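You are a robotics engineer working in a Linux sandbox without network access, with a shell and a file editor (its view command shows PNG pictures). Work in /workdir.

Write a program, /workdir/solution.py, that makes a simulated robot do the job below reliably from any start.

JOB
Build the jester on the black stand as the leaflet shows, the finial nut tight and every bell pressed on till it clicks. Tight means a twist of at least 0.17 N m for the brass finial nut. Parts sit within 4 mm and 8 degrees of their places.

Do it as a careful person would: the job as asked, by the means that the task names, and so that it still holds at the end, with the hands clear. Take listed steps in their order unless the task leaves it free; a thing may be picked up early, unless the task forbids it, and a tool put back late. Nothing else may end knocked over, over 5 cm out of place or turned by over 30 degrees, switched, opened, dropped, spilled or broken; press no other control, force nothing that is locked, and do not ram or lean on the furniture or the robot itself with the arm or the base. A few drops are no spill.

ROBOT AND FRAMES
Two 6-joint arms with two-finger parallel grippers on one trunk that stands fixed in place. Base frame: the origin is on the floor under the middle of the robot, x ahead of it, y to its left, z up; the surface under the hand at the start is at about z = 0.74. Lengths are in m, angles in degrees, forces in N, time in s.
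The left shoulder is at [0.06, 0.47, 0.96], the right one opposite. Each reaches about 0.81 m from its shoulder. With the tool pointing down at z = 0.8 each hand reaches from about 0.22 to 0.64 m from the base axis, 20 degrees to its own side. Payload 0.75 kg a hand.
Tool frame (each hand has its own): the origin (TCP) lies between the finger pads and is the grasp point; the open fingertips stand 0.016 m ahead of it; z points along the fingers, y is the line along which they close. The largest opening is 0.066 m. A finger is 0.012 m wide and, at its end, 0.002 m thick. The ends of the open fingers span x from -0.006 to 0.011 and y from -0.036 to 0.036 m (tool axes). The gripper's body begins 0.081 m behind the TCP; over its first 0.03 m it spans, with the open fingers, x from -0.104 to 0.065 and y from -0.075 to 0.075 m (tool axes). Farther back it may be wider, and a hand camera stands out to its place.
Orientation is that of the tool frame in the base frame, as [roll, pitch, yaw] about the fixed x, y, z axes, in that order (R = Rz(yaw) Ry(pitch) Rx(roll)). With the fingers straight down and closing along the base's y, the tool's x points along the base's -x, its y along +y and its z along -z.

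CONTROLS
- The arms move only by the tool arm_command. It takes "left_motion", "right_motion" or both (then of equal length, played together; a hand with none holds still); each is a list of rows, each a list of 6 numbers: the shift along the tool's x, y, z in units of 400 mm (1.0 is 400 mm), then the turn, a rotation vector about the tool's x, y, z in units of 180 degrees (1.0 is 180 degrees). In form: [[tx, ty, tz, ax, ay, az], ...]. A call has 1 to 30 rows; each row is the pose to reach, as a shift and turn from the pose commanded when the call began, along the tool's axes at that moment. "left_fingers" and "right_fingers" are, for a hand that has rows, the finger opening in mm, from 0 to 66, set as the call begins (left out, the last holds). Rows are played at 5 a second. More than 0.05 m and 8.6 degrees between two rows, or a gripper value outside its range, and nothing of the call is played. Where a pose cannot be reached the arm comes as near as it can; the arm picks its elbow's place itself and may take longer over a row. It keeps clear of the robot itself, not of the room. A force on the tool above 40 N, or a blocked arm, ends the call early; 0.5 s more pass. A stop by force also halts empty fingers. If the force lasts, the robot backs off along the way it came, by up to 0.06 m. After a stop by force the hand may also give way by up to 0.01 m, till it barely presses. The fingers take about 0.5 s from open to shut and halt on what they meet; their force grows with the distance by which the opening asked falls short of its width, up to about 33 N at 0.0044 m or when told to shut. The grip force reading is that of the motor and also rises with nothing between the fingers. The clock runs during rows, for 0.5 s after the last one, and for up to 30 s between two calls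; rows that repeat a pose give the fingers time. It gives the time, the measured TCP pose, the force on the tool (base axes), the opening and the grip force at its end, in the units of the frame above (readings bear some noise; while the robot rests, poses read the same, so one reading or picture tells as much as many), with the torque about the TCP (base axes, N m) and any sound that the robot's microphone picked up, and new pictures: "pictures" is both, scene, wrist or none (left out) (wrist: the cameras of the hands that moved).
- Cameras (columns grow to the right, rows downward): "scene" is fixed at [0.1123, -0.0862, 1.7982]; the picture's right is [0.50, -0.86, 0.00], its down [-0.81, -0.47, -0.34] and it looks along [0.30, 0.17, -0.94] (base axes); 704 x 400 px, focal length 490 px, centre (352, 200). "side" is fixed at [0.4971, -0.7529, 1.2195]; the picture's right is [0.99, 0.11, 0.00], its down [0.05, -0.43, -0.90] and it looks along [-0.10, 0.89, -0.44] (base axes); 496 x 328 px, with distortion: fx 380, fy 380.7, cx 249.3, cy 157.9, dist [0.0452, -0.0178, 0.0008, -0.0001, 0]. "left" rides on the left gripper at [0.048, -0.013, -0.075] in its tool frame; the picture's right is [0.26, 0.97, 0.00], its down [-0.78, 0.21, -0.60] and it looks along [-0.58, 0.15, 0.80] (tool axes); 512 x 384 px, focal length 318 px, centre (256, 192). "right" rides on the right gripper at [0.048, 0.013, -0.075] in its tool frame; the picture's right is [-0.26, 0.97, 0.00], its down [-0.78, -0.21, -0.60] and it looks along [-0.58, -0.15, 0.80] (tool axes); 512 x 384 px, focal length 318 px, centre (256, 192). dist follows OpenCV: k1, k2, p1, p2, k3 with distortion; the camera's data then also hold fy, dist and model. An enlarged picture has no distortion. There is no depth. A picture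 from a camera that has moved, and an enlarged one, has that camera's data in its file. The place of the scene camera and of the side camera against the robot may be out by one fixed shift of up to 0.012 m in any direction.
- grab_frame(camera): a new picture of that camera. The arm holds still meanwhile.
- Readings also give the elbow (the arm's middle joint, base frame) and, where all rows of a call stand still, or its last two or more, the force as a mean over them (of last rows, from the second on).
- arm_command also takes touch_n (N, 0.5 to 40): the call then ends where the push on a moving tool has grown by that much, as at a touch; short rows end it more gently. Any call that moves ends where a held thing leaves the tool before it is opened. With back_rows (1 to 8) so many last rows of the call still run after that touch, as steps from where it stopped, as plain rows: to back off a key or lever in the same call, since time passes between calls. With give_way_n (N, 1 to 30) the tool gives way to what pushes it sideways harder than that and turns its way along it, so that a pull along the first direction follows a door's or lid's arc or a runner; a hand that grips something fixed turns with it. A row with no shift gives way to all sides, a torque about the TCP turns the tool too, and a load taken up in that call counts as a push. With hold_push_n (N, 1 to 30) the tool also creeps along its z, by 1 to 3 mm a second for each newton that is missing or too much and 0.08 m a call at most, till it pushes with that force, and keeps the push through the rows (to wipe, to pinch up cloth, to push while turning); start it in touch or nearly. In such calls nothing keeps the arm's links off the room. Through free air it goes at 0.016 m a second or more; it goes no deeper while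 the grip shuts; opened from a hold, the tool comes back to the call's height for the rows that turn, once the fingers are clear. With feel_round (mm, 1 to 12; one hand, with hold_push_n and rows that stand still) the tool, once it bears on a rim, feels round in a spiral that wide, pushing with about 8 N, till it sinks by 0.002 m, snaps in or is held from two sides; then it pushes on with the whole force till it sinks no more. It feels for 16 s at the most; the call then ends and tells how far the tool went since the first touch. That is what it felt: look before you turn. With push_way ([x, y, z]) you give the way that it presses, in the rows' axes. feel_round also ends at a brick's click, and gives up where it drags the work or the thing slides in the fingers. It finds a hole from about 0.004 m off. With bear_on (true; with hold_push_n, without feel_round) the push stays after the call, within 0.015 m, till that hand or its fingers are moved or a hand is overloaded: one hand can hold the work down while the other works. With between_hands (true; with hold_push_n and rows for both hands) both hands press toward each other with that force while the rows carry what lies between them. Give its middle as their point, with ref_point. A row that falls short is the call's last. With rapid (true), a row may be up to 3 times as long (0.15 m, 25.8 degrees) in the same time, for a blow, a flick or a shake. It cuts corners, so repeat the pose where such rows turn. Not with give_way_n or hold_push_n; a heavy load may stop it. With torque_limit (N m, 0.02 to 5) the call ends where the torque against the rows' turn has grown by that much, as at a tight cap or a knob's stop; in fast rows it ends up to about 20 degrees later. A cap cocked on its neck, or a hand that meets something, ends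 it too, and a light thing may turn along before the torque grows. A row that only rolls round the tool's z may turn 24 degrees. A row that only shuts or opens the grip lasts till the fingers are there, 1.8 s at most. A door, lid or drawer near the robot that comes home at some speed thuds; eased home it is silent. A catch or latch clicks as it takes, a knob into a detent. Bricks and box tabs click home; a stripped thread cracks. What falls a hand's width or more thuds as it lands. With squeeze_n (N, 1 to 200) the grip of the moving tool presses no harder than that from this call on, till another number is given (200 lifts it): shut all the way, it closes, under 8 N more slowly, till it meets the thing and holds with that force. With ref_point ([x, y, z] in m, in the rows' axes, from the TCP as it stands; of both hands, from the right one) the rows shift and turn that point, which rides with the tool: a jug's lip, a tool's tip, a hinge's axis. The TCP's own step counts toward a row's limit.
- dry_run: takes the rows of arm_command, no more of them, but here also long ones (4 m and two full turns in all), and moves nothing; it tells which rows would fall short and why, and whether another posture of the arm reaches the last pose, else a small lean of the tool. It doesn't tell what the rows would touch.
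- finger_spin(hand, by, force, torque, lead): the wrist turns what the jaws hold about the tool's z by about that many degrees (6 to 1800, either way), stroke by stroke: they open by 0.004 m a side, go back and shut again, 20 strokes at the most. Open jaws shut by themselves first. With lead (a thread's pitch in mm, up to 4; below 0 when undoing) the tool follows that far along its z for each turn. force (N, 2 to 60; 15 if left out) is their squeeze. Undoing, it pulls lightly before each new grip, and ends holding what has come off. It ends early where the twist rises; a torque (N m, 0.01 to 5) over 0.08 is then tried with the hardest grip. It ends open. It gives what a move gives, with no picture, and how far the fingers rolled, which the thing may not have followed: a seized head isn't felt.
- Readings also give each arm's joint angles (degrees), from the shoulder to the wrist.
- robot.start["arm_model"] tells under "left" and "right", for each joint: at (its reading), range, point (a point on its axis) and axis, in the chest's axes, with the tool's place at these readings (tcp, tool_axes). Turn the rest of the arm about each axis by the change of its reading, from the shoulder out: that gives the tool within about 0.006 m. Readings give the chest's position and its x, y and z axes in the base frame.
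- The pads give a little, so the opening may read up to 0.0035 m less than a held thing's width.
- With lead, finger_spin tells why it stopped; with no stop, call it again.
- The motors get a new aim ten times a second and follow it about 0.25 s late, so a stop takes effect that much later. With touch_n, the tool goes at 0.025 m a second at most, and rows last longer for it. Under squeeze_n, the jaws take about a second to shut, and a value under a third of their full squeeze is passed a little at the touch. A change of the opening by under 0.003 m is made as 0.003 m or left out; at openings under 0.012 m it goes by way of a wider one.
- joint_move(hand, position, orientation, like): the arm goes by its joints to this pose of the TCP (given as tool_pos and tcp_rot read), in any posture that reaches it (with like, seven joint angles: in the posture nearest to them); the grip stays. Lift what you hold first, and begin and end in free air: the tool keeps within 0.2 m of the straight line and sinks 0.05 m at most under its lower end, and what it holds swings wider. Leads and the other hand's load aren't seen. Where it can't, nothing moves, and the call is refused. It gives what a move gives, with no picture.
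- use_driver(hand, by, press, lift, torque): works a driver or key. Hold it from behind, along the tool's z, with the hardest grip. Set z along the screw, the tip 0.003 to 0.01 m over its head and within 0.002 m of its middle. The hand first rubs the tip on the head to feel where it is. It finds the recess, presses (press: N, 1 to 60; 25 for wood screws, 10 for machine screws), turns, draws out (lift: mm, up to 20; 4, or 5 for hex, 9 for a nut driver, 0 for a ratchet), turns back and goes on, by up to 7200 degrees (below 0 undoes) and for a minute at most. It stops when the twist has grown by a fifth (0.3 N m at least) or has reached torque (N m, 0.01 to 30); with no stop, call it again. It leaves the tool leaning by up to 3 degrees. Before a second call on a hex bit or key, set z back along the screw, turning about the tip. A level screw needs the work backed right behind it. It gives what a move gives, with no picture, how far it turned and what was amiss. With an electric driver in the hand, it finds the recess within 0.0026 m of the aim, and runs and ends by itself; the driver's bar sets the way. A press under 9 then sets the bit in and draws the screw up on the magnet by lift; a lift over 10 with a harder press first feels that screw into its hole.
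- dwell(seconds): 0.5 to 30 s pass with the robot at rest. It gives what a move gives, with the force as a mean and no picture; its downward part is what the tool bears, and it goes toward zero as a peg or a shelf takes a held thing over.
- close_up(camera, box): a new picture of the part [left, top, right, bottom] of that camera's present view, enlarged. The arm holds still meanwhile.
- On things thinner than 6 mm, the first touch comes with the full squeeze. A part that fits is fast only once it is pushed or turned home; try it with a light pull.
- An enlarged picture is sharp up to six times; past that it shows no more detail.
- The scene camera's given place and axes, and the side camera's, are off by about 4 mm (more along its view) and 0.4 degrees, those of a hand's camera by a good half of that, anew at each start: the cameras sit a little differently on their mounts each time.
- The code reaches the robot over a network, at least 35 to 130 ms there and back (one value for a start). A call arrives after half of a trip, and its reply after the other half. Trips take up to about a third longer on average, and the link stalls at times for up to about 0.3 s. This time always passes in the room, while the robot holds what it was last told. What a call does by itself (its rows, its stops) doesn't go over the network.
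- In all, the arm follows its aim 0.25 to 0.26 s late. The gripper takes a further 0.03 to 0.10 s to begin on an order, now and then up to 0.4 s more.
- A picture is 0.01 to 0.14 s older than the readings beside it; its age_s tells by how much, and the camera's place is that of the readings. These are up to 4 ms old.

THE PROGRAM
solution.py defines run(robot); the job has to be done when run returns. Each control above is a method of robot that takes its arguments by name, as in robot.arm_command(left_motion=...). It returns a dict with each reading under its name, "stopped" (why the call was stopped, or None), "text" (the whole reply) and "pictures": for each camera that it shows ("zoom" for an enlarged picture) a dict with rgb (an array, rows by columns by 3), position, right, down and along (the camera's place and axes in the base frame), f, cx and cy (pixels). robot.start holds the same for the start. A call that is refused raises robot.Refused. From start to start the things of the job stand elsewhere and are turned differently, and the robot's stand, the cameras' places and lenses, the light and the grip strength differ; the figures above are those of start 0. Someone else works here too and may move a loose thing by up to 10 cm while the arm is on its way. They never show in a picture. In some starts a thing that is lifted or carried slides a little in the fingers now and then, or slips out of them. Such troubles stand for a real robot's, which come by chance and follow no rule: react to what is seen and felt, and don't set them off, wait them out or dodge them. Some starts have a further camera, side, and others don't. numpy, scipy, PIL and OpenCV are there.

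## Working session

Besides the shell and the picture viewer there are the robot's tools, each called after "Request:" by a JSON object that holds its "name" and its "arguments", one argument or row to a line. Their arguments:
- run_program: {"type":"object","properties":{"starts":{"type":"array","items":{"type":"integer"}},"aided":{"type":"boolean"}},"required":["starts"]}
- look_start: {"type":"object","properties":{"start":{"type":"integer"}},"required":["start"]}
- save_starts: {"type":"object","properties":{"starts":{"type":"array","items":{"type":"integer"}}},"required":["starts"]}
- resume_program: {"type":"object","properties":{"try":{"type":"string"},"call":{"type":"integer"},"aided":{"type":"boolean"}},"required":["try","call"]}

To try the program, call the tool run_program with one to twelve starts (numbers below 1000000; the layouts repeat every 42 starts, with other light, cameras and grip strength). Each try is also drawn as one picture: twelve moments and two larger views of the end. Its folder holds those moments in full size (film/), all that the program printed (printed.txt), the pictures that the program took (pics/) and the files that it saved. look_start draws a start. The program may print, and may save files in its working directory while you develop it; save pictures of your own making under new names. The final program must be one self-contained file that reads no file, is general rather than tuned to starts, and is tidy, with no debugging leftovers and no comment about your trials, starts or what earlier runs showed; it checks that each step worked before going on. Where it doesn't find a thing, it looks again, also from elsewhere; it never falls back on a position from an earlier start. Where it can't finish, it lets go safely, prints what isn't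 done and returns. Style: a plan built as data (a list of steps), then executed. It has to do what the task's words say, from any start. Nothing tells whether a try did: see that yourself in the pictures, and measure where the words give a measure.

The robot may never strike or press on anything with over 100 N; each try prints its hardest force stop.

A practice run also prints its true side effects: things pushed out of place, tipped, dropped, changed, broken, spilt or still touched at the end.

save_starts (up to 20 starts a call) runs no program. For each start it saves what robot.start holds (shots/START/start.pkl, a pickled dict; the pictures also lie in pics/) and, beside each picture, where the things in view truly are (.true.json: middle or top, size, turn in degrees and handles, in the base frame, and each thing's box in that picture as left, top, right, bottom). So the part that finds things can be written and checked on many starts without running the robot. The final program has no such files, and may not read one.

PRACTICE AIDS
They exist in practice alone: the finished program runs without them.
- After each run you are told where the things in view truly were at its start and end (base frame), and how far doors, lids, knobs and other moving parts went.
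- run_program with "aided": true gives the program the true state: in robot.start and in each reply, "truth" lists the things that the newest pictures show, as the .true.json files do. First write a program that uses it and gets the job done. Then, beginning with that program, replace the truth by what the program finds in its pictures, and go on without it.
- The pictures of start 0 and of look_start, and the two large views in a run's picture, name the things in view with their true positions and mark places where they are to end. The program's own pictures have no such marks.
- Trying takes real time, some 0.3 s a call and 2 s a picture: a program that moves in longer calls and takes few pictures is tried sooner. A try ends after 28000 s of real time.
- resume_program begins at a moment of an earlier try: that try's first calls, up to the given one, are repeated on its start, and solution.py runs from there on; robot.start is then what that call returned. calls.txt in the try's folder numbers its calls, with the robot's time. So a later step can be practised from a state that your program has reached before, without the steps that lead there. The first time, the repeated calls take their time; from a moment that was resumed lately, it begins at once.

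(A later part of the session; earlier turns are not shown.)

```bash
cd /workdir && cat src/e_fit.py src/f_arm.py src/g_bench.py
```

```text
# ---------------------------------------------------------------- fitting shapes to pictures

def nearest_faces(picture, bodies, uv):
    """Depth and paint of the nearest face of the (shape, pose) bodies at each pixel place."""
    depths, paints = np.full(len(uv), np.inf), np.full(len(uv), -1)
    for shape, pose in bodies if len(uv) else ():
        local = inverse(picture.pose) @ pose
        middle = carry(local, shape.middle)
        rays = picture.local_rays(uv)
        near = np.nonzero(norm(np.cross(unit(rays), middle), axis=1) < shape.radius)[0]
        if not len(near):
            continue
        quads, normals = carry(local, shape.quads), swing(local, shape.normals)
        heights = dot(quads.mean(1), normals)
        faces = np.nonzero((heights < 0) & (quads[..., 2].min(1) > MM))[0]
        corners = quads[faces, :, :2] / quads[faces, :, 2:]
        (left, top), (right, bottom), (u, v) = corners.min(1).T, corners.max(1).T, rays[near, :2].T[..., None]
        ray, face = np.nonzero((u > left) & (u < right) & (v > top) & (v < bottom))
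        ray, spokes, face = near[ray], corners[face] - rays[near[ray], None, :2], faces[face]
        ahead = np.roll(spokes, -1, 1)
        inside = (spokes[..., 0] * ahead[..., 1] < spokes[..., 1] * ahead[..., 0]).all(1)
        ray, face = ray[inside], face[inside]
        depth = heights[face] / np.minimum(dot(rays[ray], normals[face]), -1e-9)
        depth = np.clip(depth, quads[face, :, 2].min(1), quads[face, :, 2].max(1))
        np.minimum.at(depths, ray, depth)
        first = depth == depths[ray]
        paints[ray[first]] = shape.paints[face[first]]
    return depths, paints


class Edges:
    """Where a picture shows edges near those that a shape at a pose would have."""

    def __init__(self, picture, shape, pose, others, reach):
        eye = carry(inverse(pose), origin(picture.pose))
        facing = (dot(shape.normals, eye - shape.quads.mean(1)) > 0)[shape.sides]
        keep = np.nonzero(facing.any(1) & (shape.marked | ~facing.all(1)))[0]
        points = carry(pose, shape.points[keep])
        depth = (points - origin(picture.pose)) @ picture.pose[:3, 2]
        uv = picture.project(points)
        run = picture.project(points + swing(pose, shape.runs[keep])) - uv
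        across = unit(run[:, ::-1] * [-1, 1])
        outward = (facing[keep, :1].astype(int) - facing[keep, 1:]) * across * 0.1 * MM * picture.focal / depth[:, None]
        seen = picture.shows(uv, 3) & (depth > 0.02)
        bodies = [(shape, pose)] + others + picture.hands
        seen[seen] = nearest_faces(picture, bodies, (uv + outward)[seen])[0] > depth[seen] - 0.7 * MM
        keep, points, depth, self.uv, self.across = keep[seen], points[seen], depth[seen], uv[seen], across[seen]
        self.index = keep
        self.pixel = norm(eye - shape.middle) / picture.focal
        self.lengths = norm(run[seen], axis=1) * self.pixel

        stride = max(1., reach / self.pixel / 16, 0.12 * MM / self.pixel)
        self.step = stride * self.pixel
        half = int(reach / self.step) + 4
        lines = self.uv[:, None] + self.across[:, None] * np.arange(-half, half + 1)[:, None] * stride
        colours = sample(picture.blurred(stride), lines + np.multiply.outer([-0.4, 0, 0.4], run[seen, None])).mean(0)
        change = norm(colours[:, 2:] - colours[:, :-2], axis=-1)
        before, here, after = change[:, :-2], change[:, 1:-1], change[:, 2:]
        peaks = (here > before) & (here >= after) & picture.shows(lines[:, 2:-2], 2 * stride)
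        self.places = (np.arange(2 - half, half - 1) + peaks * (after - before)
                       / np.maximum(4 * here - 2 * before - 2 * after, 1e-6)) * self.step
        logs = np.log(colours + 12)
        contrast = ((logs[:, 3:-1] - logs[:, 1:-3]) ** 2).sum(-1)
        floor = 0.07 ** 2 + 20 * (np.percentile(contrast, 30) if contrast.size else 0)
        self.strengths = peaks * contrast ** 2 / (contrast ** 2 + min(floor, 0.2 ** 2) ** 2)
        paints = np.where(facing[keep], shape.paints[shape.sides[keep]], ANY)
        likeness = likenesses(colours)
        rows = np.arange(len(keep))
        for side, part in enumerate((slice(0, -4), slice(4, None))):
            own, other = paints[:, side], paints[:, 1 - side]
            self.strengths *= 0.1 + 0.9 * likeness[own, rows, part]
            self.strengths *= 1 - 0.6 * likeness[other, rows, part] * ((own != other) & (other != ANY))[:, None]

        lateral = np.c_[self.across, -dot(self.across, picture.local_rays(self.uv)[:, :2])]
        pushes = swing(picture.pose, lateral) * (self.pixel * picture.focal / depth)[:, None]
        self.slopes = np.hstack([pushes, np.cross(points - origin(pose), pushes)])

    def support(self, moves, blur):
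        """The length of edge that is borne out after each of many sets of moves across the edges."""
        if not len(self.uv):
            return np.zeros(len(moves))
        width = max(0.7, blur / self.step)
        field = np.minimum(gaussian_filter1d(self.strengths, width, mode='constant') * 2.5 * width, 1)
        field = np.pad(field, ((0, 0), (1, 1)))
        columns = np.clip(np.round(moves / self.step).astype(int) + field.shape[1] // 2, 0, field.shape[1] - 1)
        return field[np.arange(len(field)), columns] @ self.lengths

    def pulls(self, moves, blur):
        """How well each edge is borne out after these moves, and how much farther it should go."""
        misses = self.places - moves[:, None]
        shares = self.strengths * np.exp(-0.5 * misses ** 2 / (blur ** 2 + (0.6 * self.step) ** 2))
        total = shares.sum(1)
        return np.minimum(total, 1), (shares * misses).sum(1) / (total + 1e-9)


@dataclass
class Fit:
    pose: np.ndarray
    covariance: np.ndarray
    share: float
    length: float


def fit(shape, pose, freedom, pictures, others=(), rounds=3):
    """The pose that best suits the pictures' edges; freedom's rows are the likely steps away from the given one."""
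    size = len(freedom)
    state, slips = np.zeros(size), np.zeros((len(pictures), 2))
    span = np.sqrt(((freedom[:, None, :3] + np.cross(freedom[:, None, 3:], swing(pose, shape.skin[::20]))) ** 2)
                   .sum(0).max(1).mean())
    reach = np.clip(2.5 * span, 1.5 * MM, 14 * MM)
    for stage in range(rounds):
        views = [Edges(picture, shape, pose, list(others), reach) for picture in pictures]
        slopes = []
        for k, (view, picture) in enumerate(zip(views, pictures)):
            slopes.append(np.zeros((len(view.uv), size + slips.size)))
            slopes[k][:, :size] = view.slopes @ freedom.T
            slopes[k][:, size + 2 * k:size + 2 * k + 2] = view.across * picture.slack
        step = np.r_[np.zeros(size), slips.ravel()]
        if stage == 0 and span > MM:
            draws = np.random.default_rng(0).normal(size=(min(800, 10 * 3 ** size), size))
            for scale in (1.1, 0.45, 0.2):
                trials = step[:size] + np.r_[[0 * state], draws] * scale
                marks = sum(v.support(trials @ s[:, :size].T, span * scale / 4) for v, s in zip(views, slopes))
                step[:size] = trials[np.argmax((marks + 1e-9) * np.exp(-0.01 * (trials ** 2).sum(1)))]
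        for blur in np.geomspace(reach / 5, max(reach / 14, 0.2 * MM), 6):
            normal, pull = np.eye(len(step)), -step - np.r_[state, 0 * slips.ravel()]
            length = 0.
            for view, slope in zip(views, slopes):
                borne, misses = view.pulls(slope @ step, blur)
                length += borne @ view.lengths
                weights = borne * view.lengths / (2 * MM) / (blur ** 2 + (0.6 * view.step) ** 2)
                normal, pull = normal + slope.T @ (slope * weights[:, None]), pull + slope.T @ (weights * misses)
            step += np.linalg.solve(normal, pull)
        pose, state, slips = nudged(pose, step[:size] @ freedom), state + step[:size], step[size:]
        reach = max(reach / 3, 1.2 * MM)
    covariance = freedom.T @ np.linalg.inv(normal)[:size, :size] @ freedom
    return Fit(pose, covariance, length / (sum(view.lengths.sum() for view in views) + 5 * MM), length)


def free(metres, degrees, pose=np.eye(4), about=(0, 0, 0)):
    """Likely steps: along and about a frame's axes, the turns centred this far from the fitted origin."""
    ways = pose[:3, :3].T
    steps = np.block([[ways, np.zeros((3, 3))], [np.cross(about, ways), ways]])
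    sizes = np.r_[np.broadcast_to(metres, 3), np.broadcast_to(degrees, 3) * DEG]
    return (steps * sizes[:, None])[sizes > 0]


# ---------------------------------------------------------------- driving an arm

class Arm:
    """Moves one arm along joint paths, making up for the friction in its joints."""

    def __init__(self, robot, side):
        self.robot, self.side = robot, side
        start = robot.start
        mount = inverse(self.read_pose(start)) @ stated_pose(start['pictures'][side])
        self.chain = Chain(start['arm_model'][side], np.round(start['chest position'], 3), mount)
        self.held = self.grip = None
        self.note(start)
        self.aim = self.q
        self.lag = np.zeros(6)
        self.bias = np.zeros((2, 6))
        self.forward = np.ones(6, int)
        self.gain = np.ones(3)
        self.sightings = []

    def read_pose(self, reply):
        angles = Rotation.from_euler('xyz', reply[self.side + '_tcp_rot'], degrees=True)
        return frame(angles.as_rotvec(), reply[self.side + '_tool_pos'])

    def note(self, reply):
        self.reply = reply
        self.q = self.chain.read_joints(self.read_pose(reply))
        self.width = reply[self.side + '_gripper_width']
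        self.force = np.array(reply[self.side + '_force'])
        if self.held:
            self.held.pose = self.pose @ self.grip
        return reply

    @property
    def pose(self):
        return self.chain.tool(self.q)

    def take_aim(self):
        """Commands the aim outright: rows only add to the commanded pose, which a row that falls short changes."""
        pose = self.chain.tool(self.aim, true=False)
        self.note(self.robot.joint_move(
            hand=self.side, position=origin(pose).tolist(), like=self.reply[self.side + '_joint angles'],
            orientation=Rotation.from_matrix(pose[:3, :3]).as_euler('xyz', degrees=True).tolist()))

    def play(self, aims, opening=None, **options):
        """Sends joint aims as rows; returns the words of the replies."""
        aims = self.paced([self.aim] + list(aims), 0.045, 8 * DEG)
        if opening is not None:
            options[self.side + '_fingers'] = float(np.clip(opening / MM, 0, 66))
        words = ''
        for first in range(0, len(aims), 30):
            batch = aims[first:first + 30]
            moves = inverse(self.chain.tool(self.aim, true=False)) @ self.chain.tool(batch, true=False)
            options[self.side + '_motion'] = np.hstack([origin(moves) / 0.4, rotvec_of(moves) / np.pi]).tolist()
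            words += self.note(self.robot.arm_command(**options))['text']
            self.aim = batch[-1]
            if self.reply['stopped']:
                self.aim, self.lag = self.q, np.zeros(6)
                raise Setback('the %s arm was stopped: %s' % (self.side, self.reply['stopped']))
        return words

    def paced(self, path, length, angle):
        """The path after its first point, in steps no longer than given."""
        steps = []
        for a, b in zip(path, path[1:]):
            poses = self.chain.tool(np.linspace(a, b, 9))
            pieces = 8 * gap(poses[:-1], poses[1:])
            count = max(norm(pieces[:, :3], axis=1).max() / length, norm(pieces[:, 3:], axis=1).max() / angle,
                        abs(b - a).max() / angle)
            steps.extend(np.linspace(a, b, int(count) + 2)[1:])
        return np.array(steps)

    def dead_band(self, q):
        """How far the aim leads each joint when it turns backward, and when it turns forward."""
        frames = self.chain.frames(q)
        load = norm(((origin(frames[3]) + origin(frames[6])) / 2 - self.chain.shoulder)[:2])
        return np.array([[-0.16, -0.9 - 3.1 * load, -0.75, -0.2, -0.18, -0.2],
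                         [0.16, -0.17, -0.05, 0.2, 0.18, 0.2]]) * DEG + self.bias

    @property
    def goal(self):
        """The joint angles last asked for."""
        return self.aim - self.lag

    def led(self, path):
        """Aims that make the joints follow the path in spite of their friction."""
        aims, last = [], self.goal
        for q in path:
            moving = abs(q - last) > 1e-5
            self.forward = np.where(moving, q > last, self.forward)
            self.lag = np.where(moving, self.dead_band(q)[self.forward, range(6)], self.lag)
            aims.append(q + self.lag)
            last = q
        return aims

    def follow(self, path, pace=0.04, **options):
        """Goes through the joint angles of the path, slowing down at each."""
        steps, last = [], self.goal
        for q in path:
            leg = np.r_[[last], self.paced([last, q], pace, 7 * DEG)]
            steps += list(leg[1:-1]) + [q + share * (leg[-2] - q) for share in (0.4, 0.1, 0)]
            last = q
        return self.play(self.led(steps + [last] * 2), **options)

    def line(self, end, count=4):
        """Joint angles along the straight way from the pose last asked for."""
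        start = self.chain.tool(self.goal)
        path = self.chain.joints(nudged(start, np.linspace(0, 1, count + 1)[1:, None] * gap(start, end)))
        if leeway(path).min() < -4 * DEG:
            raise Setback('the %s arm does not reach there' % self.side)
        return path

    def glide(self, end, pace=0.005, **options):
        path = self.line(end, int(norm(origin(end - self.chain.tool(self.goal))) / pace) + 2)
        easing = [path[-1] + share * (path[-2] - path[-1]) for share in (0.4, 0.1, 0)]
        return self.play(self.led(list(path[:-1]) + easing), **options)

    def slide(self, by, pace=0.005, **options):
        return self.glide(shift(by) @ self.chain.tool(self.goal), pace, **options)

    def fingers(self, opening, rows=4, **options):
        return self.play([self.aim] * rows, opening, **options)

    def settle(self, pose, way, point=FINGERTIP, within=0.4 * MM, tries=5):
        """Closes in on a pose, each joint turning as it will further along the way, till a point is in line."""
        q, onward = self.chain.joints(shift([0 * way, 8 * MM * way]) @ pose)
        if leeway(q) < -4 * DEG:
            raise Setback('the %s arm does not reach there' % self.side)
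        least = np.array([0.3, 0.3, 0.4, 0.7, 0.7, 0.8]) * DEG
        run_up = np.where(onward < q - 1e-6, -1, 1) * np.maximum(abs(onward - q), least)
        for _ in range(tries):
            start = list(self.paced([self.goal, q - 1.3 * run_up], 0.008, 4 * DEG))
            self.play(self.led(start + [q - run_up * share for share in (1.3, 1, 0.6, 0.3, 0.12, 0.03, 0, 0)]))
            self.bias[self.forward, range(6)] += np.clip(0.6 * (q - self.q), -0.3 * DEG, 0.3 * DEG)
            miss = carry(self.pose, point) - carry(pose, point)
            if norm(np.cross(miss, way)) < within and abs(miss @ way) < 3 * within:
                break
        return miss

    def bodies(self, q=None, width=None):
        """The shapes of the fingers, the palm and the forearm, each with its pose."""
        frames = self.chain.frames(self.q if q is None else q)
        half = (self.width if width is None else width) / 2
        return ([(FINGERS[side], frames[6] @ shift(side * half * Y)) for side in FINGERS]
                + [(PALM, frames[6]), (FOREARM, frames[3] @ shift(-self.chain.fore * X))])


# ---------------------------------------------------------------- the bench: what is where, and free ways

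class Room:
    """What one arm has to keep clear of."""

    def __init__(self, bench, arm, ignore=()):
        self.bench, self.arm = bench, arm
        bodies = bench.bodies(arm.held, *ignore) + bench.other(arm).bodies()
        self.tree = cKDTree(np.concatenate([carry(pose, shape.skin) for shape, pose in bodies]), balanced_tree=False)

    def room_for(self, points):
        distances = self.tree.query(points, distance_upper_bound=0.045)[0]
        return np.minimum(distances, points[..., 2] - self.bench.floor(points)).min(-1)

    def clearance(self, q, width, laden=False):
        """The least distance between the arm and anything else, for each of a stack of postures."""
        margins = (0, 0, 8 * MM, 18 * MM)
        rooms = [self.room_for(carry(pose, shape.skin)) - margin
                 for (shape, pose), margin in zip(self.arm.bodies(q, width), margins)]
        if laden and self.arm.held:
            load = thinned(self.arm.held.kind.shape.skin, 5 * MM)
            rooms.append(self.room_for(carry(self.arm.chain.tool(q) @ self.arm.grip, load)))
        return np.minimum(np.min(rooms, 0), 0.03)

    def route(self, goal, width):
        """A joint path to the goal that keeps well clear, except near its ends."""
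        arm, chain, start = self.arm, self.arm.chain, self.arm.goal
        ends = np.array([start, goal])
        end_rooms = self.clearance(ends, width, True) - 1.5 * MM

        def raised(q, level, drawn_in):
            pose = chain.tool(q, true=False)
            inward = unit((chain.shoulder - origin(pose)) * [1, 1, 0])
            lifted = shift(max(level - pose[2, 3], 0) * Z + drawn_in * inward) @ pose
            return np.clip(chain.read_joints(lifted), *JOINT_LIMITS)

        def is_free(path):
            steps = arm.paced([start] + path, 0.015, 5 * DEG)
            for some in (steps[2::5], steps):
                travelled = abs((some[:, None] - ends) * [0.5, 0.5, 0.35, 0.15, 0.2, 0.03]).max(-1)
                needed = np.minimum(0.022, (end_rooms + 0.25 * travelled).min(1))
                if len(some) and (self.clearance(some, width, True) < needed).any():
                    return False
            return True

        paths = [[goal]]
        for drawn_in, level in itertools.product((0, 0.08, 0.2), (0.83, 0.88, 0.94, 1, 1.06, 1.14)):
            first, last = raised(start, level, drawn_in), raised(goal, level, drawn_in)
            paths += [[first, goal], [last, goal], [first, last, goal],
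                      [raised(start, level, 0), first, last, raised(goal, level, 0), goal]]
        for path in paths:
            if is_free(path):
                return path
        raise Setback('the %s arm has no free way' % arm.side)


class Bench:
    """The robot, and all that is known of the things before it."""

    def __init__(self, robot):
        self.robot = robot
        self.arms = [Arm(robot, side) for side in ('left', 'right')]
        self.mat = None
        self.things, self.fixtures = [], []

    def other(self, arm):
        return self.arms[arm is self.arms[0]]

    def bodies(self, *without):
        return [thing.body for thing in self.things if thing not in without] + self.fixtures

    def on_mat(self, points, margin=0.):
        return (abs(carry(inverse(self.mat), points)[..., :2]) < MAT_HALF - margin).all(-1)

    def floor(self, points):
        return np.where(self.on_mat(points, -2 * MM), MAT_Z, TABLE_Z)

    def travel(self, arm, goal, opening=None):
        width = arm.width if opening is None else max(opening, arm.width)
        arm.follow(Room(self, arm).route(goal, width), 0.03 if arm.held else 0.04, opening=opening)
        arm.take_aim()

    def park(self, arm):
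        posture = np.array([np.copysign(35, arm.chain.shoulder[1]), -20, 105, 0, 85, 0]) * DEG
        if abs(arm.goal - posture).max() > 5 * DEG:
            self.travel(arm, posture)

    def shoot(self, arm, point=None, radius=None):
        """A picture from the hand's camera, enlarged to so much round a point if one is given."""
        chain = arm.chain
        if point is None:
            data = self.robot.grab_frame(camera=arm.side)['pictures'][arm.side]
        else:
            whole = Picture(self.robot.start['pictures'][arm.side], arm.pose @ chain.lens)
            half = np.clip(radius * whole.focal / norm(point - origin(whole.pose)) / whole.size[1], 1 / 12, 0.5)
            half = np.round(half * 128) / 128 * whole.size
            middle = np.clip(np.round(whole.project(point)), half, whole.size - half)
            box = np.r_[middle - half, middle + half].astype(int).tolist()
            data = self.robot.close_up(camera=arm.side, box=box)['pictures']['zoom']
        arm.q = chain.read_joints(stated_pose(data) @ inverse(chain.mount))
        picture = Picture(data, arm.pose @ chain.lens, arm.gain)
        picture.hands = arm.bodies()[:2] + self.other(arm).bodies()
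        return picture

    def sight_grid(self, arm):
        """Takes a whole picture and improves the arm's calibration by the grid in it."""
        chain, picture = arm.chain, self.shoot(arm)
        slope = chain.predict(arm.q)[1]
        expected = slope @ chain.covariance @ slope.T + READING_NOISE
        seen = locate_on_grid(picture, self.mat, expected)
        if seen:
            off = gap(picture.pose, seen[0])
            if off @ np.linalg.solve(expected + seen[1], off) < 150:
                arm.sightings.append((arm.q, *seen))
                chain.calibrate(arm.sightings)
                picture.pose = arm.pose @ chain.lens
        return picture

    def overlook(self, arm, point, roll, height=0.33):
        """Brings the camera high over a point, as nearly as it can, the wrist rolled so far."""
        heading, tilt = lattice(range(-180, 180, 15), range(0, 41, 5)).T * DEG
        poses = tool_axes(heading + azimuth(point - arm.chain.shoulder), tilt, heading + roll)
        cameras = poses @ arm.chain.lens
        sights = swing(cameras, unit([0, -0.1, 1]))
        q = arm.chain.joints(shift(point + sights * height / sights[:, 2:] - origin(cameras)) @ poses)
        self.travel(arm, q[np.argmin(strain(q) + (np.arccos(-sights[:, 2]) / (20 * DEG)) ** 2)], FULLY_OPEN)

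    def vantages(self, arm, point, distance, way):
        """Postures from which the camera looks at a point, the best for looking along the way first."""
        heading, tilt, roll = lattice(range(-180, 180, 20), range(0, 61, 10), range(-135, 181, 45)).T * DEG
        poses = tool_axes(heading + azimuth(point - arm.chain.shoulder), tilt, roll)
        sight = distance * unit([0, -0.33, 1])
        poses = shift(point - carry(poses @ arm.chain.lens, sight)) @ poses
        q = arm.chain.joints(poses)
        astray = np.arccos(np.clip(swing(poses @ arm.chain.lens, unit(sight)) @ unit(way), -1, 1))
        costs = strain(q) + (astray / (18 * DEG)) ** 2 + 0.1 * norm(q - arm.goal, axis=1)
        order = np.argsort(costs)[:min(60, np.isfinite(costs).sum())]
        return q[order], costs[order]

    def view(self, arm, thing, way, point=None, radius=None, distance=0.17):
        """Brings the camera to where it sees a thing, or so much of it round a point, and takes a close picture."""
        point = thing.middle if point is None else point
        radius = radius or thing.kind.shape.radius + 8 * MM
        probes = carry(thing.pose, thing.kind.shape.skin)
        probes = probes[norm(probes - point, axis=1) < radius]
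        probes = probes[::len(probes) // 40 + 1]
        room, options = Room(self, arm), []
        for farther in (0, 0.05, 0.11):
            for q, cost in zip(*self.vantages(arm, point, distance + farther, way)):
                cost += 12 * farther
                if options and cost > min(option[0] for option in options):
                    break
                if room.clearance(q, FULLY_OPEN) > 0.012:
                    camera = Picture(self.robot.start['pictures'][arm.side], arm.chain.predict(q)[0])
                    depths = nearest_faces(camera, self.bodies(thing), camera.project(probes))[0]
                    options.append((cost + 15 * np.mean(depths < carry(inverse(camera.pose), probes)[:, 2] - 0.01), q))
        if not options:
            raise Setback('the %s camera cannot get a view of the %s' % (arm.side, thing.kind.name))
        self.travel(arm, min(options, key=lambda option: option[0])[1], FULLY_OPEN)
        self.sight_grid(arm)
        return self.shoot(arm, point, radius)

    def refit(self, thing, freedom, pictures):
        return fit(*thing.body, freedom, pictures, self.bodies(thing))
```

```bash
cd /workdir && cat src/h_search.py src/i_handling.py exp/dev0.py exp/h0.py exp/e15.py exp/e8.py
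```

```text
# ---------------------------------------------------------------- finding things

SEARCHED = np.array([[-0.185, -0.66], [0.36, 0.6]])


def attitudes(kind, lean):
    """Turns that cover the ways in which a kind of thing may lie, if it leans no more than so far."""
    spins = [0] if kind.symmetry == ROUND else range(0, 360 // kind.symmetry, 30 if lean else 10)
    leans = [(0, 0)] + list(itertools.product(range(0, 360, 30), range(30, lean + 1, 30)))
    heading, tilt, spin = np.array([way + (spin,) for way in leans for spin in spins]).T * DEG
    return turn(Z, heading) @ turn(Y, tilt) @ turn(Z, spin)


def distinct(poses, count, degrees):
    """The first so many poses that differ in their turn."""
    chosen = []
    while len(poses) and len(chosen) < count:
        chosen.append(poses[0])
        poses = poses[norm(gap(poses[0], poses)[:, 3:], axis=1) > degrees * DEG]
    return np.array(chosen)


def play_of(kind, metres, degrees, tilting=True):
    """The sizes of the likely shifts and turns of a resting thing, in its own axes."""
    tilt = min(degrees, kind.lean / 2) * tilting
    return [metres, metres, metres * tilt / degrees], [tilt, tilt, degrees * (kind.symmetry != ROUND)]


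def best_fit(kind, poses, metres, degrees, pictures, others):
    fits = [fit(kind.shape, pose, free(*play_of(kind, metres, degrees), pose, swing(pose, kind.shape.middle)),
                pictures, others) for pose in poses]
    return max(fits, key=lambda f: f.share ** 2 * f.length * (1.15 if f.pose[2, 2] > 0.98 else 1))


class Search:
    """Finds things by their paints in whole pictures, leaving out what is known already."""

    def __init__(self, bench, pictures):
        self.bench, self.pictures = bench, pictures
        self.votes = [self.paint_votes(picture) for picture in pictures]
        for thing in bench.things:
            self.explain(thing)

    def paint_votes(self, picture):
        """For each paint and pixel, whether a thing of that paint is there (100), is not (-100) or is hidden (0)."""
        places = picture.on_level(picture.pixels(1), MAT_Z).reshape(picture.rgb.shape)
        plan = carry(inverse(self.bench.mat), places)[..., :2]
        seen = ~picture.covered(picture.hands) & (plan[..., 0] > SEARCHED[0, 0])
        colours = picture.blurred(1.4)
        logs = np.log(colours + 12)
        surroundings = cv2.medianBlur(np.minimum(colours * 0.7, 255).astype(np.uint8), 45) / 0.7
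        foreign = np.ones(seen.shape)
        for ground in (self.bench.on_mat(places, -10 * MM), ~self.bench.on_mat(places, 3 * MM)):
            near = ground & seen & (abs(plan) < MAT_HALF + 0.06).all(-1)
            if near.any():
                change = logs[ground] - np.median(logs[near], 0)
                foreign[ground] *= np.maximum(ramp(np.ptp(change, axis=1), 0.1, 0.2),
                                              ramp(abs(change[:, 1] + 0.1), 0.35, 0.5))
        foreign = np.maximum(foreign, ramp(norm(logs - np.log(surroundings + 12), axis=-1), 0.12, 0.3))
        likeness = likenesses(colours) * foreign
        light, patch = logs[..., 1], np.ones((9, 9))
        glints = cv2.morphologyEx(light, cv2.MORPH_CLOSE, patch) - cv2.morphologyEx(light, cv2.MORPH_OPEN, patch)
        likeness[SILVER] = ramp(glints, 0.2, 0.45) * ramp(np.ptp(logs, axis=-1), 0.4, 0.25)
        return ((200 * likeness - 100) * seen).astype(np.int8)

    def explain(self, thing):
        """Takes away the votes where a thing is, but for those of a horn that may lie on it."""
        for picture, votes in zip(self.pictures, self.votes):
            covered = picture.covered([thing.body])
            for paint in PAINTS:
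                horn = paint in (RED, GREEN) and paint != thing.kind.paint
                votes[paint, covered] = np.maximum(votes[paint, covered], -40) if horn else 0

    def poll(self, paint, points):
        """Each picture's votes for a paint at a stack of points."""
        for picture, votes in zip(self.pictures, self.votes):
            uv = picture.project(points)
            columns, rows = np.moveaxis(np.clip(uv + 0.5, 0, picture.size - 1).astype(int), -1, 0)
            yield picture, votes[paint, rows, columns] * picture.shows(uv, 0) / 100

    def places(self, kind, height):
        """Places where the pictures agree on a patch of the kind's paint, the clearest first."""
        cell = 4 * MM
        xs, ys = (np.arange(low, high, cell) for low, high in SEARCHED.T)
        found = []
        for level in (0.003, 0.02, 0.045) if kind in HORNS else (height,):
            points = carry(self.bench.mat, np.stack(np.broadcast_arrays(xs[:, None], ys, level), -1))
            votes = np.array([votes for _, votes in self.poll(kind.paint, points)])
            width = np.clip(0.25 * kind.shape.radius, 4 * MM, 20 * MM) / cell
            ayes, cast = (cv2.GaussianBlur(v.sum(0), (0, 0), width) for v in (np.maximum(votes, 0), abs(votes)))
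            shares = ayes / (cast + 0.7)
            shares -= 0.8 * cv2.GaussianBlur(shares, (0, 0), 4 * width)
            peaks = (shares > 0.12) & (shares >= cv2.dilate(shares, np.ones((5, 5))))
            found += zip(shares[peaks], points[peaks])
        return [point for _, point in sorted(found, key=lambda place: -place[0])]

    def match(self, kind, poses, count, tilting):
        """Moves the most promising poses about till the shape's paints cover most votes."""
        shape, random = kind.shape, np.random.default_rng(0)
        paints = shape.paints[shape.skin_faces]
        picked = random.choice(np.nonzero((paints == kind.paint) | (kind.lean > 90))[0], 200)
        points, normals = shape.skin[picked], shape.normals[shape.skin_faces[picked]]
        paints = np.where(np.isin(paints[picked], (kind.paint, DARK)), paints[picked], ANY)

        def marks(poses):
            places, facing, total = carry(poses, points), swing(poses, normals), 0
            for picture, votes in self.poll(paints, places):
                sights = origin(picture.pose) - places
                total = total + (votes * np.maximum(dot(facing, sights), 0) / dot(sights, sights) ** 1.5).sum(-1)
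            return total

        poses = distinct(poses[np.argsort(-marks(poses))], 3 * count, 40 if kind.lean > 90 else 5)
        metres, degrees = play_of(kind, 0.08 * shape.radius, 10, tilting)
        for scale in (1, 0.8, 0.6, 0.4, 0.25):
            steps = np.r_[[np.zeros(6)], random.normal(size=(30, 6))] * scale
            moves = frame(steps[:, 3:] * degrees * DEG, steps[:, :3] * metres + shape.middle) @ shift(-shape.middle)
            trials = poses[:, None] @ moves
            results = marks(trials)
            poses = trials[range(len(poses)), results.argmax(1)]
        return distinct(poses[np.argsort(-results.max(1))], count, 25)

    def candidate(self, kind, place, heart):
        """The best fit of a kind of thing whose paint has its heart near a place."""
        upright = shift(np.r_[place[:2], self.bench.floor(place) + heart[2]]) @ attitudes(kind, 0) @ shift(-heart)
        if kind is LEAFLET:
            x, y, yaw = lattice(np.arange(0.17, 0.33, 0.02), np.arange(-0.3, 0.31, 0.03), range(-24, 25, 8)).T
            upright = self.bench.mat @ shift(np.c_[x, y, 0 * x + TABLE_Z - MAT_Z]) @ turn(Z, yaw * DEG)
        if kind.symmetry == ROUND:
            poses = upright
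        elif kind in HORNS:
            poses = self.match(kind, shift(place) @ attitudes(kind, kind.lean) @ shift(-heart), 5, True)
        else:
            poses = self.match(kind, upright, 2, False)
        if kind is HEAD:
            poses = np.r_[poses, self.match(kind, shift(place) @ attitudes(kind, kind.lean) @ shift(-heart), 2, True)]
        pictures = [picture for picture, vote in self.poll(kind.paint, place) if vote or kind.shape.radius > 0.03]
        return best_fit(kind, poses, 2 * MM + 0.01 * kind.shape.radius, 5, pictures, self.bench.bodies())

    def find(self, kind):
        """Adds the likeliest further thing of a kind to the bench, if there is one."""
        heart = kind.shape.skin[kind.shape.paints[kind.shape.skin_faces] == kind.paint].mean(0)
        tried, fits = [], []
        for place in self.places(kind, heart[2]):
            if len(tried) < 5 and all(norm(place - other) > 15 * MM for other in tried):
                tried.append(place)
                fits.append(self.candidate(kind, place, heart))
                self.log.append((kind.name, place, fits[-1]))
                if fits[-1].share > 0.55 * kind.clarity:
                    break
        best = max(fits, key=lambda f: f.share, default=None)
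        if best and best.share > 0.3 * kind.clarity:
            self.bench.things.append(Thing(kind, best.pose))
            self.explain(self.bench.things[-1])


# ---------------------------------------------------------------- choosing grasps

def spread_for(width):
    return min(width + 12 * MM, FULLY_OPEN)


def backed(pose, distance):
    return pose @ shift(-np.multiply.outer(distance, Z))


def alike(kind, pose):
    """All the poses in which the kind of thing looks and fits the same."""
    return pose @ turn(Z, np.arange(kind.symmetry) * 2 * np.pi / kind.symmetry)


class Holds:
    """How well an arm can hold a thing by each grasp, at any of some poses and lifted from there."""

    def __init__(self, bench, arm, thing, poses, rise, grasps=None):
        self.arm, self.rise, self.room = arm, rise, Room(bench, arm, [thing])
        self.poses = np.reshape(poses, (-1, 4, 4))
        self.grasps = thing.kind.grasps if grasps is None else grasps
        self.widths = thing.kind.widths if grasps is None else [arm.width]
        tools = self.poses[:, None] @ self.grasps
        steep = tools[..., 2, 2] < -0.45
        self.strains = np.full(steep.shape, np.inf)
        if steep.any():
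            self.strains[steep] = sum(strain(arm.chain.joints(shift(up * Z) @ tools[steep])) for up in (0, rise)) / 2
        self.costs = self.strains.min(0)
        self.cramps = {}

    def pose(self, k):
        return self.poses[self.strains[:, k].argmin()]

    def cramp(self, k):
        """The cost of the nearness of other things to the hand; infinite if it would touch them."""
        if k not in self.cramps:
            tool, joints = self.pose(k) @ self.grasps[k], self.arm.chain.joints
            lifts = shift(np.linspace(0, self.rise, int(self.rise / 0.015) + 2)[:, None] * Z) @ tool
            free_by = self.room.clearance(joints(backed(tool, np.array([0, 0.012, 0.03]))), spread_for(self.widths[k]))
            if free_by.min() > 0.8 * MM:
                free_by = np.r_[free_by, self.room.clearance(joints(lifts), self.widths[k])]
            self.cramps[k] = np.inf if free_by.min() < 0.8 * MM else 2.5 * MM / free_by.min()
        return self.cramps[k]


def best_grasp(costs, *holds, patience=250):
    """The cost and number of the grasp that suits all the holds best."""
    costs = costs + sum(hold.costs for hold in holds)
    best = np.inf, None
    for k in np.argsort(costs)[:patience]:
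        cost = costs[k]
        if cost + 0.3 >= best[0]:
            break
        for hold in holds:
            cost = cost + hold.cramp(k) if cost < best[0] else np.inf
        best = min(best, (cost, k), key=lambda option: option[0])
    return best
import pickle,builtins,time,os,traceback
from PIL import Image
np.set_printoptions(linewidth=200,suppress=True,precision=2)
_lf=open('log.txt','w')
def print(*a): builtins.print(*a,file=_lf,flush=True)
def fmt(T): return np.r_[origin(T)/MM,Rotation.from_matrix(T[:3,:3]).as_euler('xyz',degrees=True)]
U6=np.array([MM]*3+[DEG]*3)
class Spy:
    def __init__(s,r): s.r=r; s.n=0; s.start=r.start; s.Refused=r.Refused
    def __getattr__(s,k):
        def f(**a):
            s.n+=1; o=getattr(s.r,k)(**a)
            for l in o['text'].split('\n'):
                if re.search('heard|sound|click|thud|crack|stopped|left the|slip',l,re.I): print('   >>',s.n,l[:200])
            return o
        return f
_k=[0]
def show(name,pics,bodies,others=()):
    ims=[]
    for pic in pics:
        im=np.clip(pic.rgb,0,255).astype(np.uint8).copy()
        for i,(sh,po) in enumerate(bodies):
            e=Edges(pic,sh,po,list(others)+[b for j,b in enumerate(bodies) if j!=i],1.2*MM)
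            b,m=e.pulls(np.zeros(len(e.uv)),0.25*MM)
            for (u,v),w in zip(e.uv,b): cv2.circle(im,(int(u*16),int(v*16)),14,(0,255,0) if w>.3 else (255,0,255),-1,cv2.LINE_AA,4)
        cv2.putText(im,f'{_k[0]} {name}',(4,18),0,.6,(255,255,0),2); ims.append(cv2.resize(im,(512,384)))
    Image.fromarray(np.hstack(ims)).save(f'x{_k[0]:03d}_{name.split()[0]}.jpg',quality=90); _k[0]+=1
class _P(pickle.Pickler):
    def persistent_id(s,o):
        if isinstance(o,Spy): return 'robot'
        if isinstance(o,(Kind,Shape,type)):
            for k,v in globals().items():
                if v is o: return k
def save(obj,robot,name):
    with open(f'ck_{robot.n:04d}.pkl','wb') as f: _P(f).dump((obj,robot.start,robot.n))
    print('CHECKPOINT',robot.n,name)
def restore(robot):
    import glob
    t=robot.start['t']
    for f in sorted(glob.glob('/workdir/runs/*/ck_*.pkl'),key=os.path.getmtime,reverse=True):
        if RESUME in f:
            class U(pickle.Unpickler):
                def persistent_load(s,k): return robot if k=='robot' else globals()[k]
            obj,robot.start,robot.n=U(open(f,'rb')).load(); return obj
def rep(a,tag='',ref=None):
    r=a.reply; g=a.chain.tool(a.goal) if ref is None else ref
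    print(f'{a.robot.n} {tag} goal z %.1f'%(g[2,3]/MM),'off',gap(g,a.pose)/U6,'F',a.force,'w %.1f'%(a.width/MM),'aim-q',(a.aim-a.q)/DEG)
def pick(B,a,t,k):
    g,w=t.kind.grasps[k],t.kind.widths[k]
    B.travel(a,a.chain.joints(backed(t.pose@g,.05)),FULLY_OPEN); B.sight_grid(a); p=B.shoot(a,t.middle,t.kind.shape.radius+.008)
    f=B.refit(t,free([2*MM,2*MM,0],[0,0,0 if t.kind.symmetry==ROUND else 3]),[p]); print('pick',t.kind.name,f.share,gap(t.pose,f.pose)/U6,fmt(g)); t.pose=f.pose; show('pick',[p],[t.body])
    T=t.pose@g; a.glide(backed(T,.03),opening=spread_for(w)); print(a.settle(backed(T,.02),T[:3,2],within=.7*MM)/MM); a.glide(T); rep(a,'down')
    a.fingers(0); rep(a,'shut'); a.held,a.grip=t,inverse(a.pose)@t.pose; a.slide(.03*Z); rep(a,'up')
    inhand(B,a)
def inhand(B,a):
    t=a.held; p=B.shoot(a,t.middle,min(t.kind.shape.radius+.004,.04)); p.slack=.05*MM; t.pose=a.pose@a.grip
    f=B.refit(t,free(1*MM,[2,2,0 if t.kind.symmetry==ROUND else 2],t.pose,t.middle-origin(t.pose)),[p]); print('inhand %.2f'%f.share,gap(t.pose,f.pose)/U6,np.sqrt(np.diag(f.covariance))/U6); t.pose=f.pose; a.grip=inverse(a.pose)@t.pose; show('inhand',[p],[t.body])
def find(B,k): return [t for t in B.things if t.kind is k and not t.built][0]
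LOG=[]
_note=Arm.note
def note(s,r):
    _note(s,r)
    return r
_play=Arm.play
def play(s,*a,**k):
    try: return _play(s,*a,**k)
    finally: LOG.append((s.side,s.aim,s.q,s.chain.jacobian(s.q).T@np.r_[s.force,s.reply[s.side+'_torque']],s.forward,s.goal)); pickle.dump(LOG,open('LOG.pkl','wb'))
Arm.play=play
OUTLOOKS={'left':[(0,.2,0),(-.04,.33,80),(.04,.3,155),(-.05,.08,-80),(.03,.25,-155),(.02,-.05,40)],
 'right':[(-.04,-.1,0),(.12,-.2,80),(.05,-.3,155),(-.05,-.33,-80),(-.03,-.17,-155),(.12,-.38,-40)]}
def run(robot):
    robot=Spy(robot); B=Bench(robot); B.mat=np.eye(4); raw=[]
    g=robot.grab_frame
    def grab(**k): r=g(**k); raw.append(r['pictures'][k['camera']]); return r
    robot.grab_frame=grab
    for a in B.arms: a.take_aim(); B.park(a)
    ds=[robot.start['pictures']['scene'],robot.grab_frame(camera='scene')['pictures']['scene']]
    gain=Picture(ds[1],stated_pose(ds[1])).balance(lattice(np.arange(.36,.58,.01),np.arange(-.2,.3,.01),[MAT_Z]))
    B.mat,sh=find_mat([Picture(d,stated_pose(d),gain) for d in ds]); print(fmt(B.mat),sh); out=[]
    for a in B.arms:
        ch=a.chain
        for k,(x,y,r) in enumerate(OUTLOOKS[a.side]):
            B.overlook(a,carry(B.mat,[x,y,0]),r*DEG)
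            if k==0: a.gain=B.shoot(a).balance(carry(B.mat,lattice(np.arange(-.14,.14,.005),np.arange(-.38,.38,.005),[0])))
            p=B.sight_grid(a); print(a.side,a.q/DEG,len(a.sightings)); out.append((a.side,a.q,B.other(a).q,raw[-1]))
        print(a.gain,ch.calibrate(a.sightings)); B.park(a)
    a.fingers(None,1); save((B,out,ds),robot,'survey')
KINDS=[STAND,RUFF,FRILL,HEAD,CROWN,NUT,SILVER_BELL,GOLD_BELL,RED_HORN,GREEN_HORN]
def setup(robot):
    B=Bench(robot); d=robot.start['pictures']['scene']; B.mat,_=find_mat(Picture(d,stated_pose(d)))
    for t in robot.start['truth']:
        k=[k for k in KINDS if k.name in t['name']][0]
        if k not in HORNS and not t['tilt']: B.things.append(Thing(k,frame(Z*t['yaw']*DEG,[*t['centre'][:2],t['foot_top_z'][0]])))
    for a in B.arms: a.take_aim(); B.park(a)
    for a,c in zip(B.arms,([.5,.36,.75],[.4,-.16,.75])):
        ch=a.chain; c=np.array(c); pics=[]
        for k,(az,t,r) in enumerate(((0,-15,0),(60,-10,0),(-60,0,0),(30,20,100),(-30,20,-100),(0,35,0))):
            R=tool_axes(azimuth(c-ch.shoulder)+az*DEG,t*DEG,r*DEG); a.follow([np.clip(ch.joints(shift(c-carry(R@ch.lens,.33*Z))@R),*JOINT_LIMITS)]); p=B.sight_grid(a)
            if k==0:
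                uv=p.pixels(4); a.gain=MAT_COLOUR/np.median(sample(p.rgb,uv[B.on_mat(p.on_level(uv,MAT_Z))]),0)
            p.pose=ch.mount; p.hands=[]; p.slack=1e-5; pics.append(p)
        f=fit(OPEN,np.eye(4),free(2*MM,.25,about=origin(ch.mount)),pics[:3]); e=inverse(ch.mount)@inverse(f.pose)@ch.mount; print(f.share,fmt(e),ch.errors[6]/U6,len(a.sightings))
        ch.seat=e; ch.doubt[-6:]=[.4*MM]*3+[.1*DEG]*3; ch.errors[6]=0; print(ch.calibrate(a.sightings),ch.errors[6]/U6)
        B.park(a)
    return B
def run(robot):
    robot=Spy(robot); B=setup(robot); L,R=B.arms; S=B.things[0]; t0=S.pose.copy()
    p=B.view(L,S,[.3,-.3,-1],distance=.3); f=B.refit(S,free([8*MM,8*MM,0],0),[p]); show('stand',[p],[(S.kind.shape,f.pose)]); print(f.share,fmt(f.pose))
    for t in B.things: t.pose=shift(origin(f.pose-t0))@t.pose
    for a in (R,L):
        B.park(B.other(a)); h=azimuth(S.middle-a.chain.shoulder)
        ps=[B.view(a,S,swing(tool_axes(h+d*DEG,45*DEG),Z),carry(S.pose,.145*Z),.02,.15) for d in (-35,35)]
        f=B.refit(S,free([MM,MM,.2*MM],[0,0,4]),ps); S.pose=f.pose; show('post',ps,[S.body]); print(f.share,fmt(f.pose),np.sqrt(np.diag(f.covariance))/U6)
    B.park(R); L.fingers(None,1); save(B,robot,'setup')
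```

```bash
cd /workdir && cat exp/e9.py exp/e13.py exp/e14.py b.sh last.sh ed.py lib.py s1.py; ls runs; ls
```

```text
RESUME='010_start3/ck_0051'
def run(robot):
    robot=Spy(robot); B=restore(robot); L,R=B.arms; S=B.things[0]; t=find(B,RUFF); a=L
    t0=time.time(); H=Holds(B,a,t,alike(RUFF,S.pose@shift(.038*Z)),.13); c,k=best_grasp(RUFF.costs,H,Holds(B,a,t,t.pose,.03)); print(c,k,time.time()-t0,H.cramp(k)); seat=H.pose(k)
    pick(B,a,t,k)
    B.travel(a,a.chain.joints(shift(.135*Z)@seat@inverse(a.grip))); n=len(a.sightings); p=B.sight_grid(a); show('hover',[p],[t.body,S.body]); print('grid',len(a.sightings)-n); inhand(B,a)
    a.fingers(None,1); save((B,seat,k),robot,'hover')
    print(a.settle(shift(.120*Z)@seat@inverse(a.grip),-Z,origin(a.grip))/MM); rep(a,'settled')
    for d in (4,4,4,4,4,10,20,30,30,8,4,4):
        a.slide(-d*MM*Z,.003); rep(a,'%.1f'%((t.pose-seat)[2,3]/MM))
    inhand(B,a); a.slide(6*MM*Z); a.fingers(.042); a.held=None; t.pose=seat; t.built=True; rep(a,'open'); a.glide(backed(a.chain.tool(a.goal),.05))
    p=B.view(a,t,[.2,-.2,-1],distance=.24); f=B.refit(t,free(MM,1.5),[p]); print(f.share,gap(seat,f.pose)/U6); t.pose=f.pose; show('seated',[p],[t.body,S.body]); a.fingers(None,1); save(B,robot,'ruff')
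RESUME='011_start3/ck_0086'
KP=np.array([160,250,230,75,75,10.])
_ta=Arm.take_aim
def ta(s):
    b=(s.goal-s.q)/DEG; _ta(s); print('   aim',s.side,b,(s.goal-s.q)/DEG)
Arm.take_aim=ta
def run(robot):
    robot=Spy(robot); B=restore(robot); L,R=B.arms; S,ruff=B.things[:2]; R.take_aim()
    for i,off in enumerate((0,0,0)):
        t=find(B,SILVER_BELL); t0=time.time(); O=[]
        for a in B.arms:
            H=Holds(B,a,t,alike(t.kind,ruff.pose@shift(RUFF_PINS[i]*MM)),.02); O.append((*best_grasp(t.kind.costs,H,Holds(B,a,t,t.pose,.03)),H,a)); print(a.side,O[-1][:2],time.time()-t0)
        c,k,H,a=min(O,key=lambda o:o[0]); seat=H.pose(k); B.park(B.other(a))
        pick(B,a,t,k)
        B.travel(a,a.chain.joints(shift(.02*Z)@seat@inverse(a.grip))); n=len(a.sightings); p=B.sight_grid(a); 
        f=B.refit(ruff,free(.5*MM,.5),[p]); print('ruff',f.share,gap(ruff.pose,f.pose)/U6); inhand(B,a)
        T=shift(off*MM*X)@seat@inverse(a.grip)
        print(a.settle(shift(.007*Z)@T,-Z,origin(a.grip))/MM); rep(a,'settled')
        for d in (2,2,2):
            a.slide(-d*MM*Z,.002); rep(a,str(origin(t.pose-seat)/MM))
        for F in (3,6,9,13,17,21,25):
            q=a.chain.joints(shift((t.pose-seat)[2,3]*Z)@T)
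            w=a.play([q+a.lag-a.chain.jacobian(q,origin(a.grip))[2]*F/KP]*3); rep(a,f'F{F} '+str(origin(t.pose-seat)/MM))
            if 'click' in w: print([l for l in w.split('\n') if 'click' in l]); break
        inhand(B,a); a.play([a.q-np.array([0,.9,.4,0,0,0])*DEG]*2); rep(a,'relax'); a.fingers(.032); a.held=None; t.pose=seat; t.built=True; rep(a,'open'); a.glide(backed(a.chain.tool(a.goal),.05))
        p=B.view(a,t,unit((S.middle-t.middle)*[1,1,0])-Z*.7,distance=.17,radius=.03); f=B.refit(t,free(MM,[3,3,0]),[p]); print(f.share,gap(seat,f.pose)/U6); t.pose=f.pose; show('seated',[p],[t.body,ruff.body]); a.fingers(None,1); save(B,robot,'bell')
RESUME='011_start3/ck_0086'
KP=np.array([160,250,230,75,75,10.])
def odd(w): return [l for l in w.split('\n') if l and not re.match('(left|right)(_| joints allow)|chest|t:',l)]
def run(robot):
    robot=Spy(robot); B=restore(robot); L,R=B.arms; S,ruff=B.things[:2]; R.take_aim()
    t=[t for t in B.things if t.kind is SILVER_BELL][1]; a=L; i=1
    H=Holds(B,a,t,alike(t.kind,ruff.pose@shift(RUFF_PINS[i]*MM)),.02); k=14; seat=H.pose(k)
    pick(B,a,t,k)
    B.travel(a,a.chain.joints(shift(.02*Z)@seat@inverse(a.grip))); p=B.sight_grid(a); inhand(B,a)
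    T=seat@inverse(a.grip)
    for top in (2,5,9,14,20,27):
        print(a.settle(shift(.007*Z)@T,-Z,origin(a.grip))/MM); a.slide(-6*MM*Z,.002); lag=a.lag.copy()
        for F in np.linspace(0,top,int(top/5)+2)[1:]:
            q=a.chain.joints(shift((t.pose-seat)[2,3]*Z)@T); a.lag=lag-a.chain.jacobian(q,origin(a.grip))[2]*F/KP
            w=a.play([q+a.lag]*3); rep(a,f'F{F:.0f} '+str(origin(t.pose-seat)/MM)); print(odd(w),[k for k in a.reply if not re.match('left|right|chest',k)])
        show(f'press {top}',[B.shoot(a,origin(t.pose),.015)],[])
        a.lag=lag; a.play([q+lag]); a.glide(shift(.012*Z)@T,.002); rep(a,'pull'); print(odd(a.reply['text'])); show(f'pull {top}',[B.shoot(a,origin(t.pose),.015)],[])
cd /workdir; cat src/?_*.py exp/dev0.py "$@" > solution.py && python3 -c "import ast;ast.parse(open('solution.py').read())"
d=$(ls -d /workdir/runs/*/ | tail -1); echo $d; cd $d; cat log.txt; rm -f /workdir/v/a.png; [ -n "$1" ] && python3 /workdir/mont.py /workdir/v/a.png $1 ${2:-0.7} x*.jpg; true
def sub(f,a,b):
    import glob
    f=glob.glob(f'/workdir/src/{f}_*.py')[0] if len(f)==1 else f
    s=open(f).read(); assert s.count(a)==1,(f,a,s.count(a)); open(f,'w').write(s.replace(a,b))
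import glob,pickle,sys,time,os
for _f in sorted(glob.glob('/workdir/src/?_*.py')): exec(compile(open(_f).read(),_f,'exec'))
from mont import mont
from plot import panel
from PIL import Image
np.set_printoptions(linewidth=200,suppress=True,precision=2)
def load(f): return pickle.load(open(f,'rb'))
def readpose(r,h): return frame(Rotation.from_euler('xyz',r[h+'_tcp_rot'],degrees=True).as_rotvec(),r[h+'_tool_pos'])
def overlay(pic,bodies,others=(),scale=1,gain=1.):
    im=np.clip(pic.rgb*gain,0,255).astype(np.uint8).copy()
    if scale!=1: im=cv2.resize(im,None,fx=scale,fy=scale,interpolation=cv2.INTER_CUBIC)
    for i,(sh,po) in enumerate(bodies):
        e=Edges(pic,sh,po,list(others)+[b for j,b in enumerate(bodies) if j!=i],1.2*MM)
        b,m=e.pulls(np.zeros(len(e.uv)),0.25*MM)
        for (u,v),w in zip(e.uv,b):
            cv2.circle(im,(int(((u+.5)*scale-.5)*16),int(((v+.5)*scale-.5)*16)),14,(0,255,0) if w>.3 else (255,0,255),-1,cv2.LINE_AA,4)
    return im
def fmt(T): return np.r_[origin(T)/MM,Rotation.from_matrix(T[:3,:3]).as_euler('xyz',degrees=True)]
def sub(f,a,b):
    s=open(f).read(); assert a in s,(f,a); open(f,'w').write(s.replace(a,b))
class Dummy: pass
def ck(f):
    robot=Dummy()
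    class U(pickle.Unpickler):
        def persistent_load(s,k): return robot if k=='robot' else globals()[k]
    obj,robot.start,robot.n=U(open(glob.glob(f)[0],'rb')).load(); return obj
def survey_data(n):
    B,out,ds=ck(f'/workdir/runs/017_start{n}/ck_*'); pics=[]
    for side,q,q2,d in out:
        a=B.arms[side=='right']; a.q=q; B.other(a).q=q2
        p=Picture(d,a.pose@a.chain.lens,a.gain); p.hands=a.bodies()[:2]+B.other(a).bodies(); pics.append(p)
    return B,pics
STARTS=[0,1,2,4,7,9,10,12,14,16,17]
from lib import *
import json
PARTS=[RACK,LEAFLET,STAND,RUFF,FRILL,CROWN,HEAD]+[RED_HORN,GREEN_HORN]*2+[NUT]+[GOLD_BELL]*4+[SILVER_BELL]*4
def one(n):
    B,pics=survey_data(n); t0=time.time(); S=Search(B,pics); S.log=[]; T=[time.time()-t0]
    for k in PARTS: t0=time.time(); S.find(k); T.append(time.time()-t0)
    truth=[t for f in glob.glob(f'shots/{n}/pics/*.true.json') for t in json.load(open(f))['things']]
    off=np.array([t for t in truth if 'stand' in t['name']][0]['centre'])-[t for t in B.things if t.kind is STAND][0].middle; off[2]=0
    s=f'{n} %.0fs '%sum(T)
    for name,place,f in S.log:
        k=[k for k in PARTS if k.name==name][0]; c=carry(f.pose,k.shape.middle)+off
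        t=min(truth,key=lambda t:norm(c-t['centre'])); e=norm(c-t['centre'])/MM
        s+='| %s %.2f'%(name[:2]+name.split()[-1][0]*(' ' in name),f.share)+('' if k in (RACK,LEAFLET) or e<4.5 and name in t['name'] else ' (%s %.0f)'%(t['name'],e) if e<25 else ' (? %d %d)'%tuple(c[:2]/MM))
    print(s,flush=True); return B,pics,S,T
if __name__=='__main__':
    for n in map(int,sys.argv[1:]): B,pics,S,T=one(n)
    print(np.array(T))
    mont([overlay(p,B.bodies()) for p in pics],'v/a.png',4,.75)
002_start4
003_start0
004_start11
004_start3
005_start0
005_start3
006_start3
007_start3
008_start3
009_start3
010_start3
011_start3
012_start3
013_start3
014_start3
015_start3
016_start3
017_start0
017_start1
017_start10
017_start12
017_start14
017_start16
017_start17
017_start19
017_start2
017_start4
017_start7
017_start9
b.sh
ed.py
exp
last.sh
lib.py
m0.py
m1.py
m2.py
m3.py
m4.py
m5.py
mont.py
old
pics
plot.py
runs
s1.py
shots
solution.py
src
start0
t1.py
v
```

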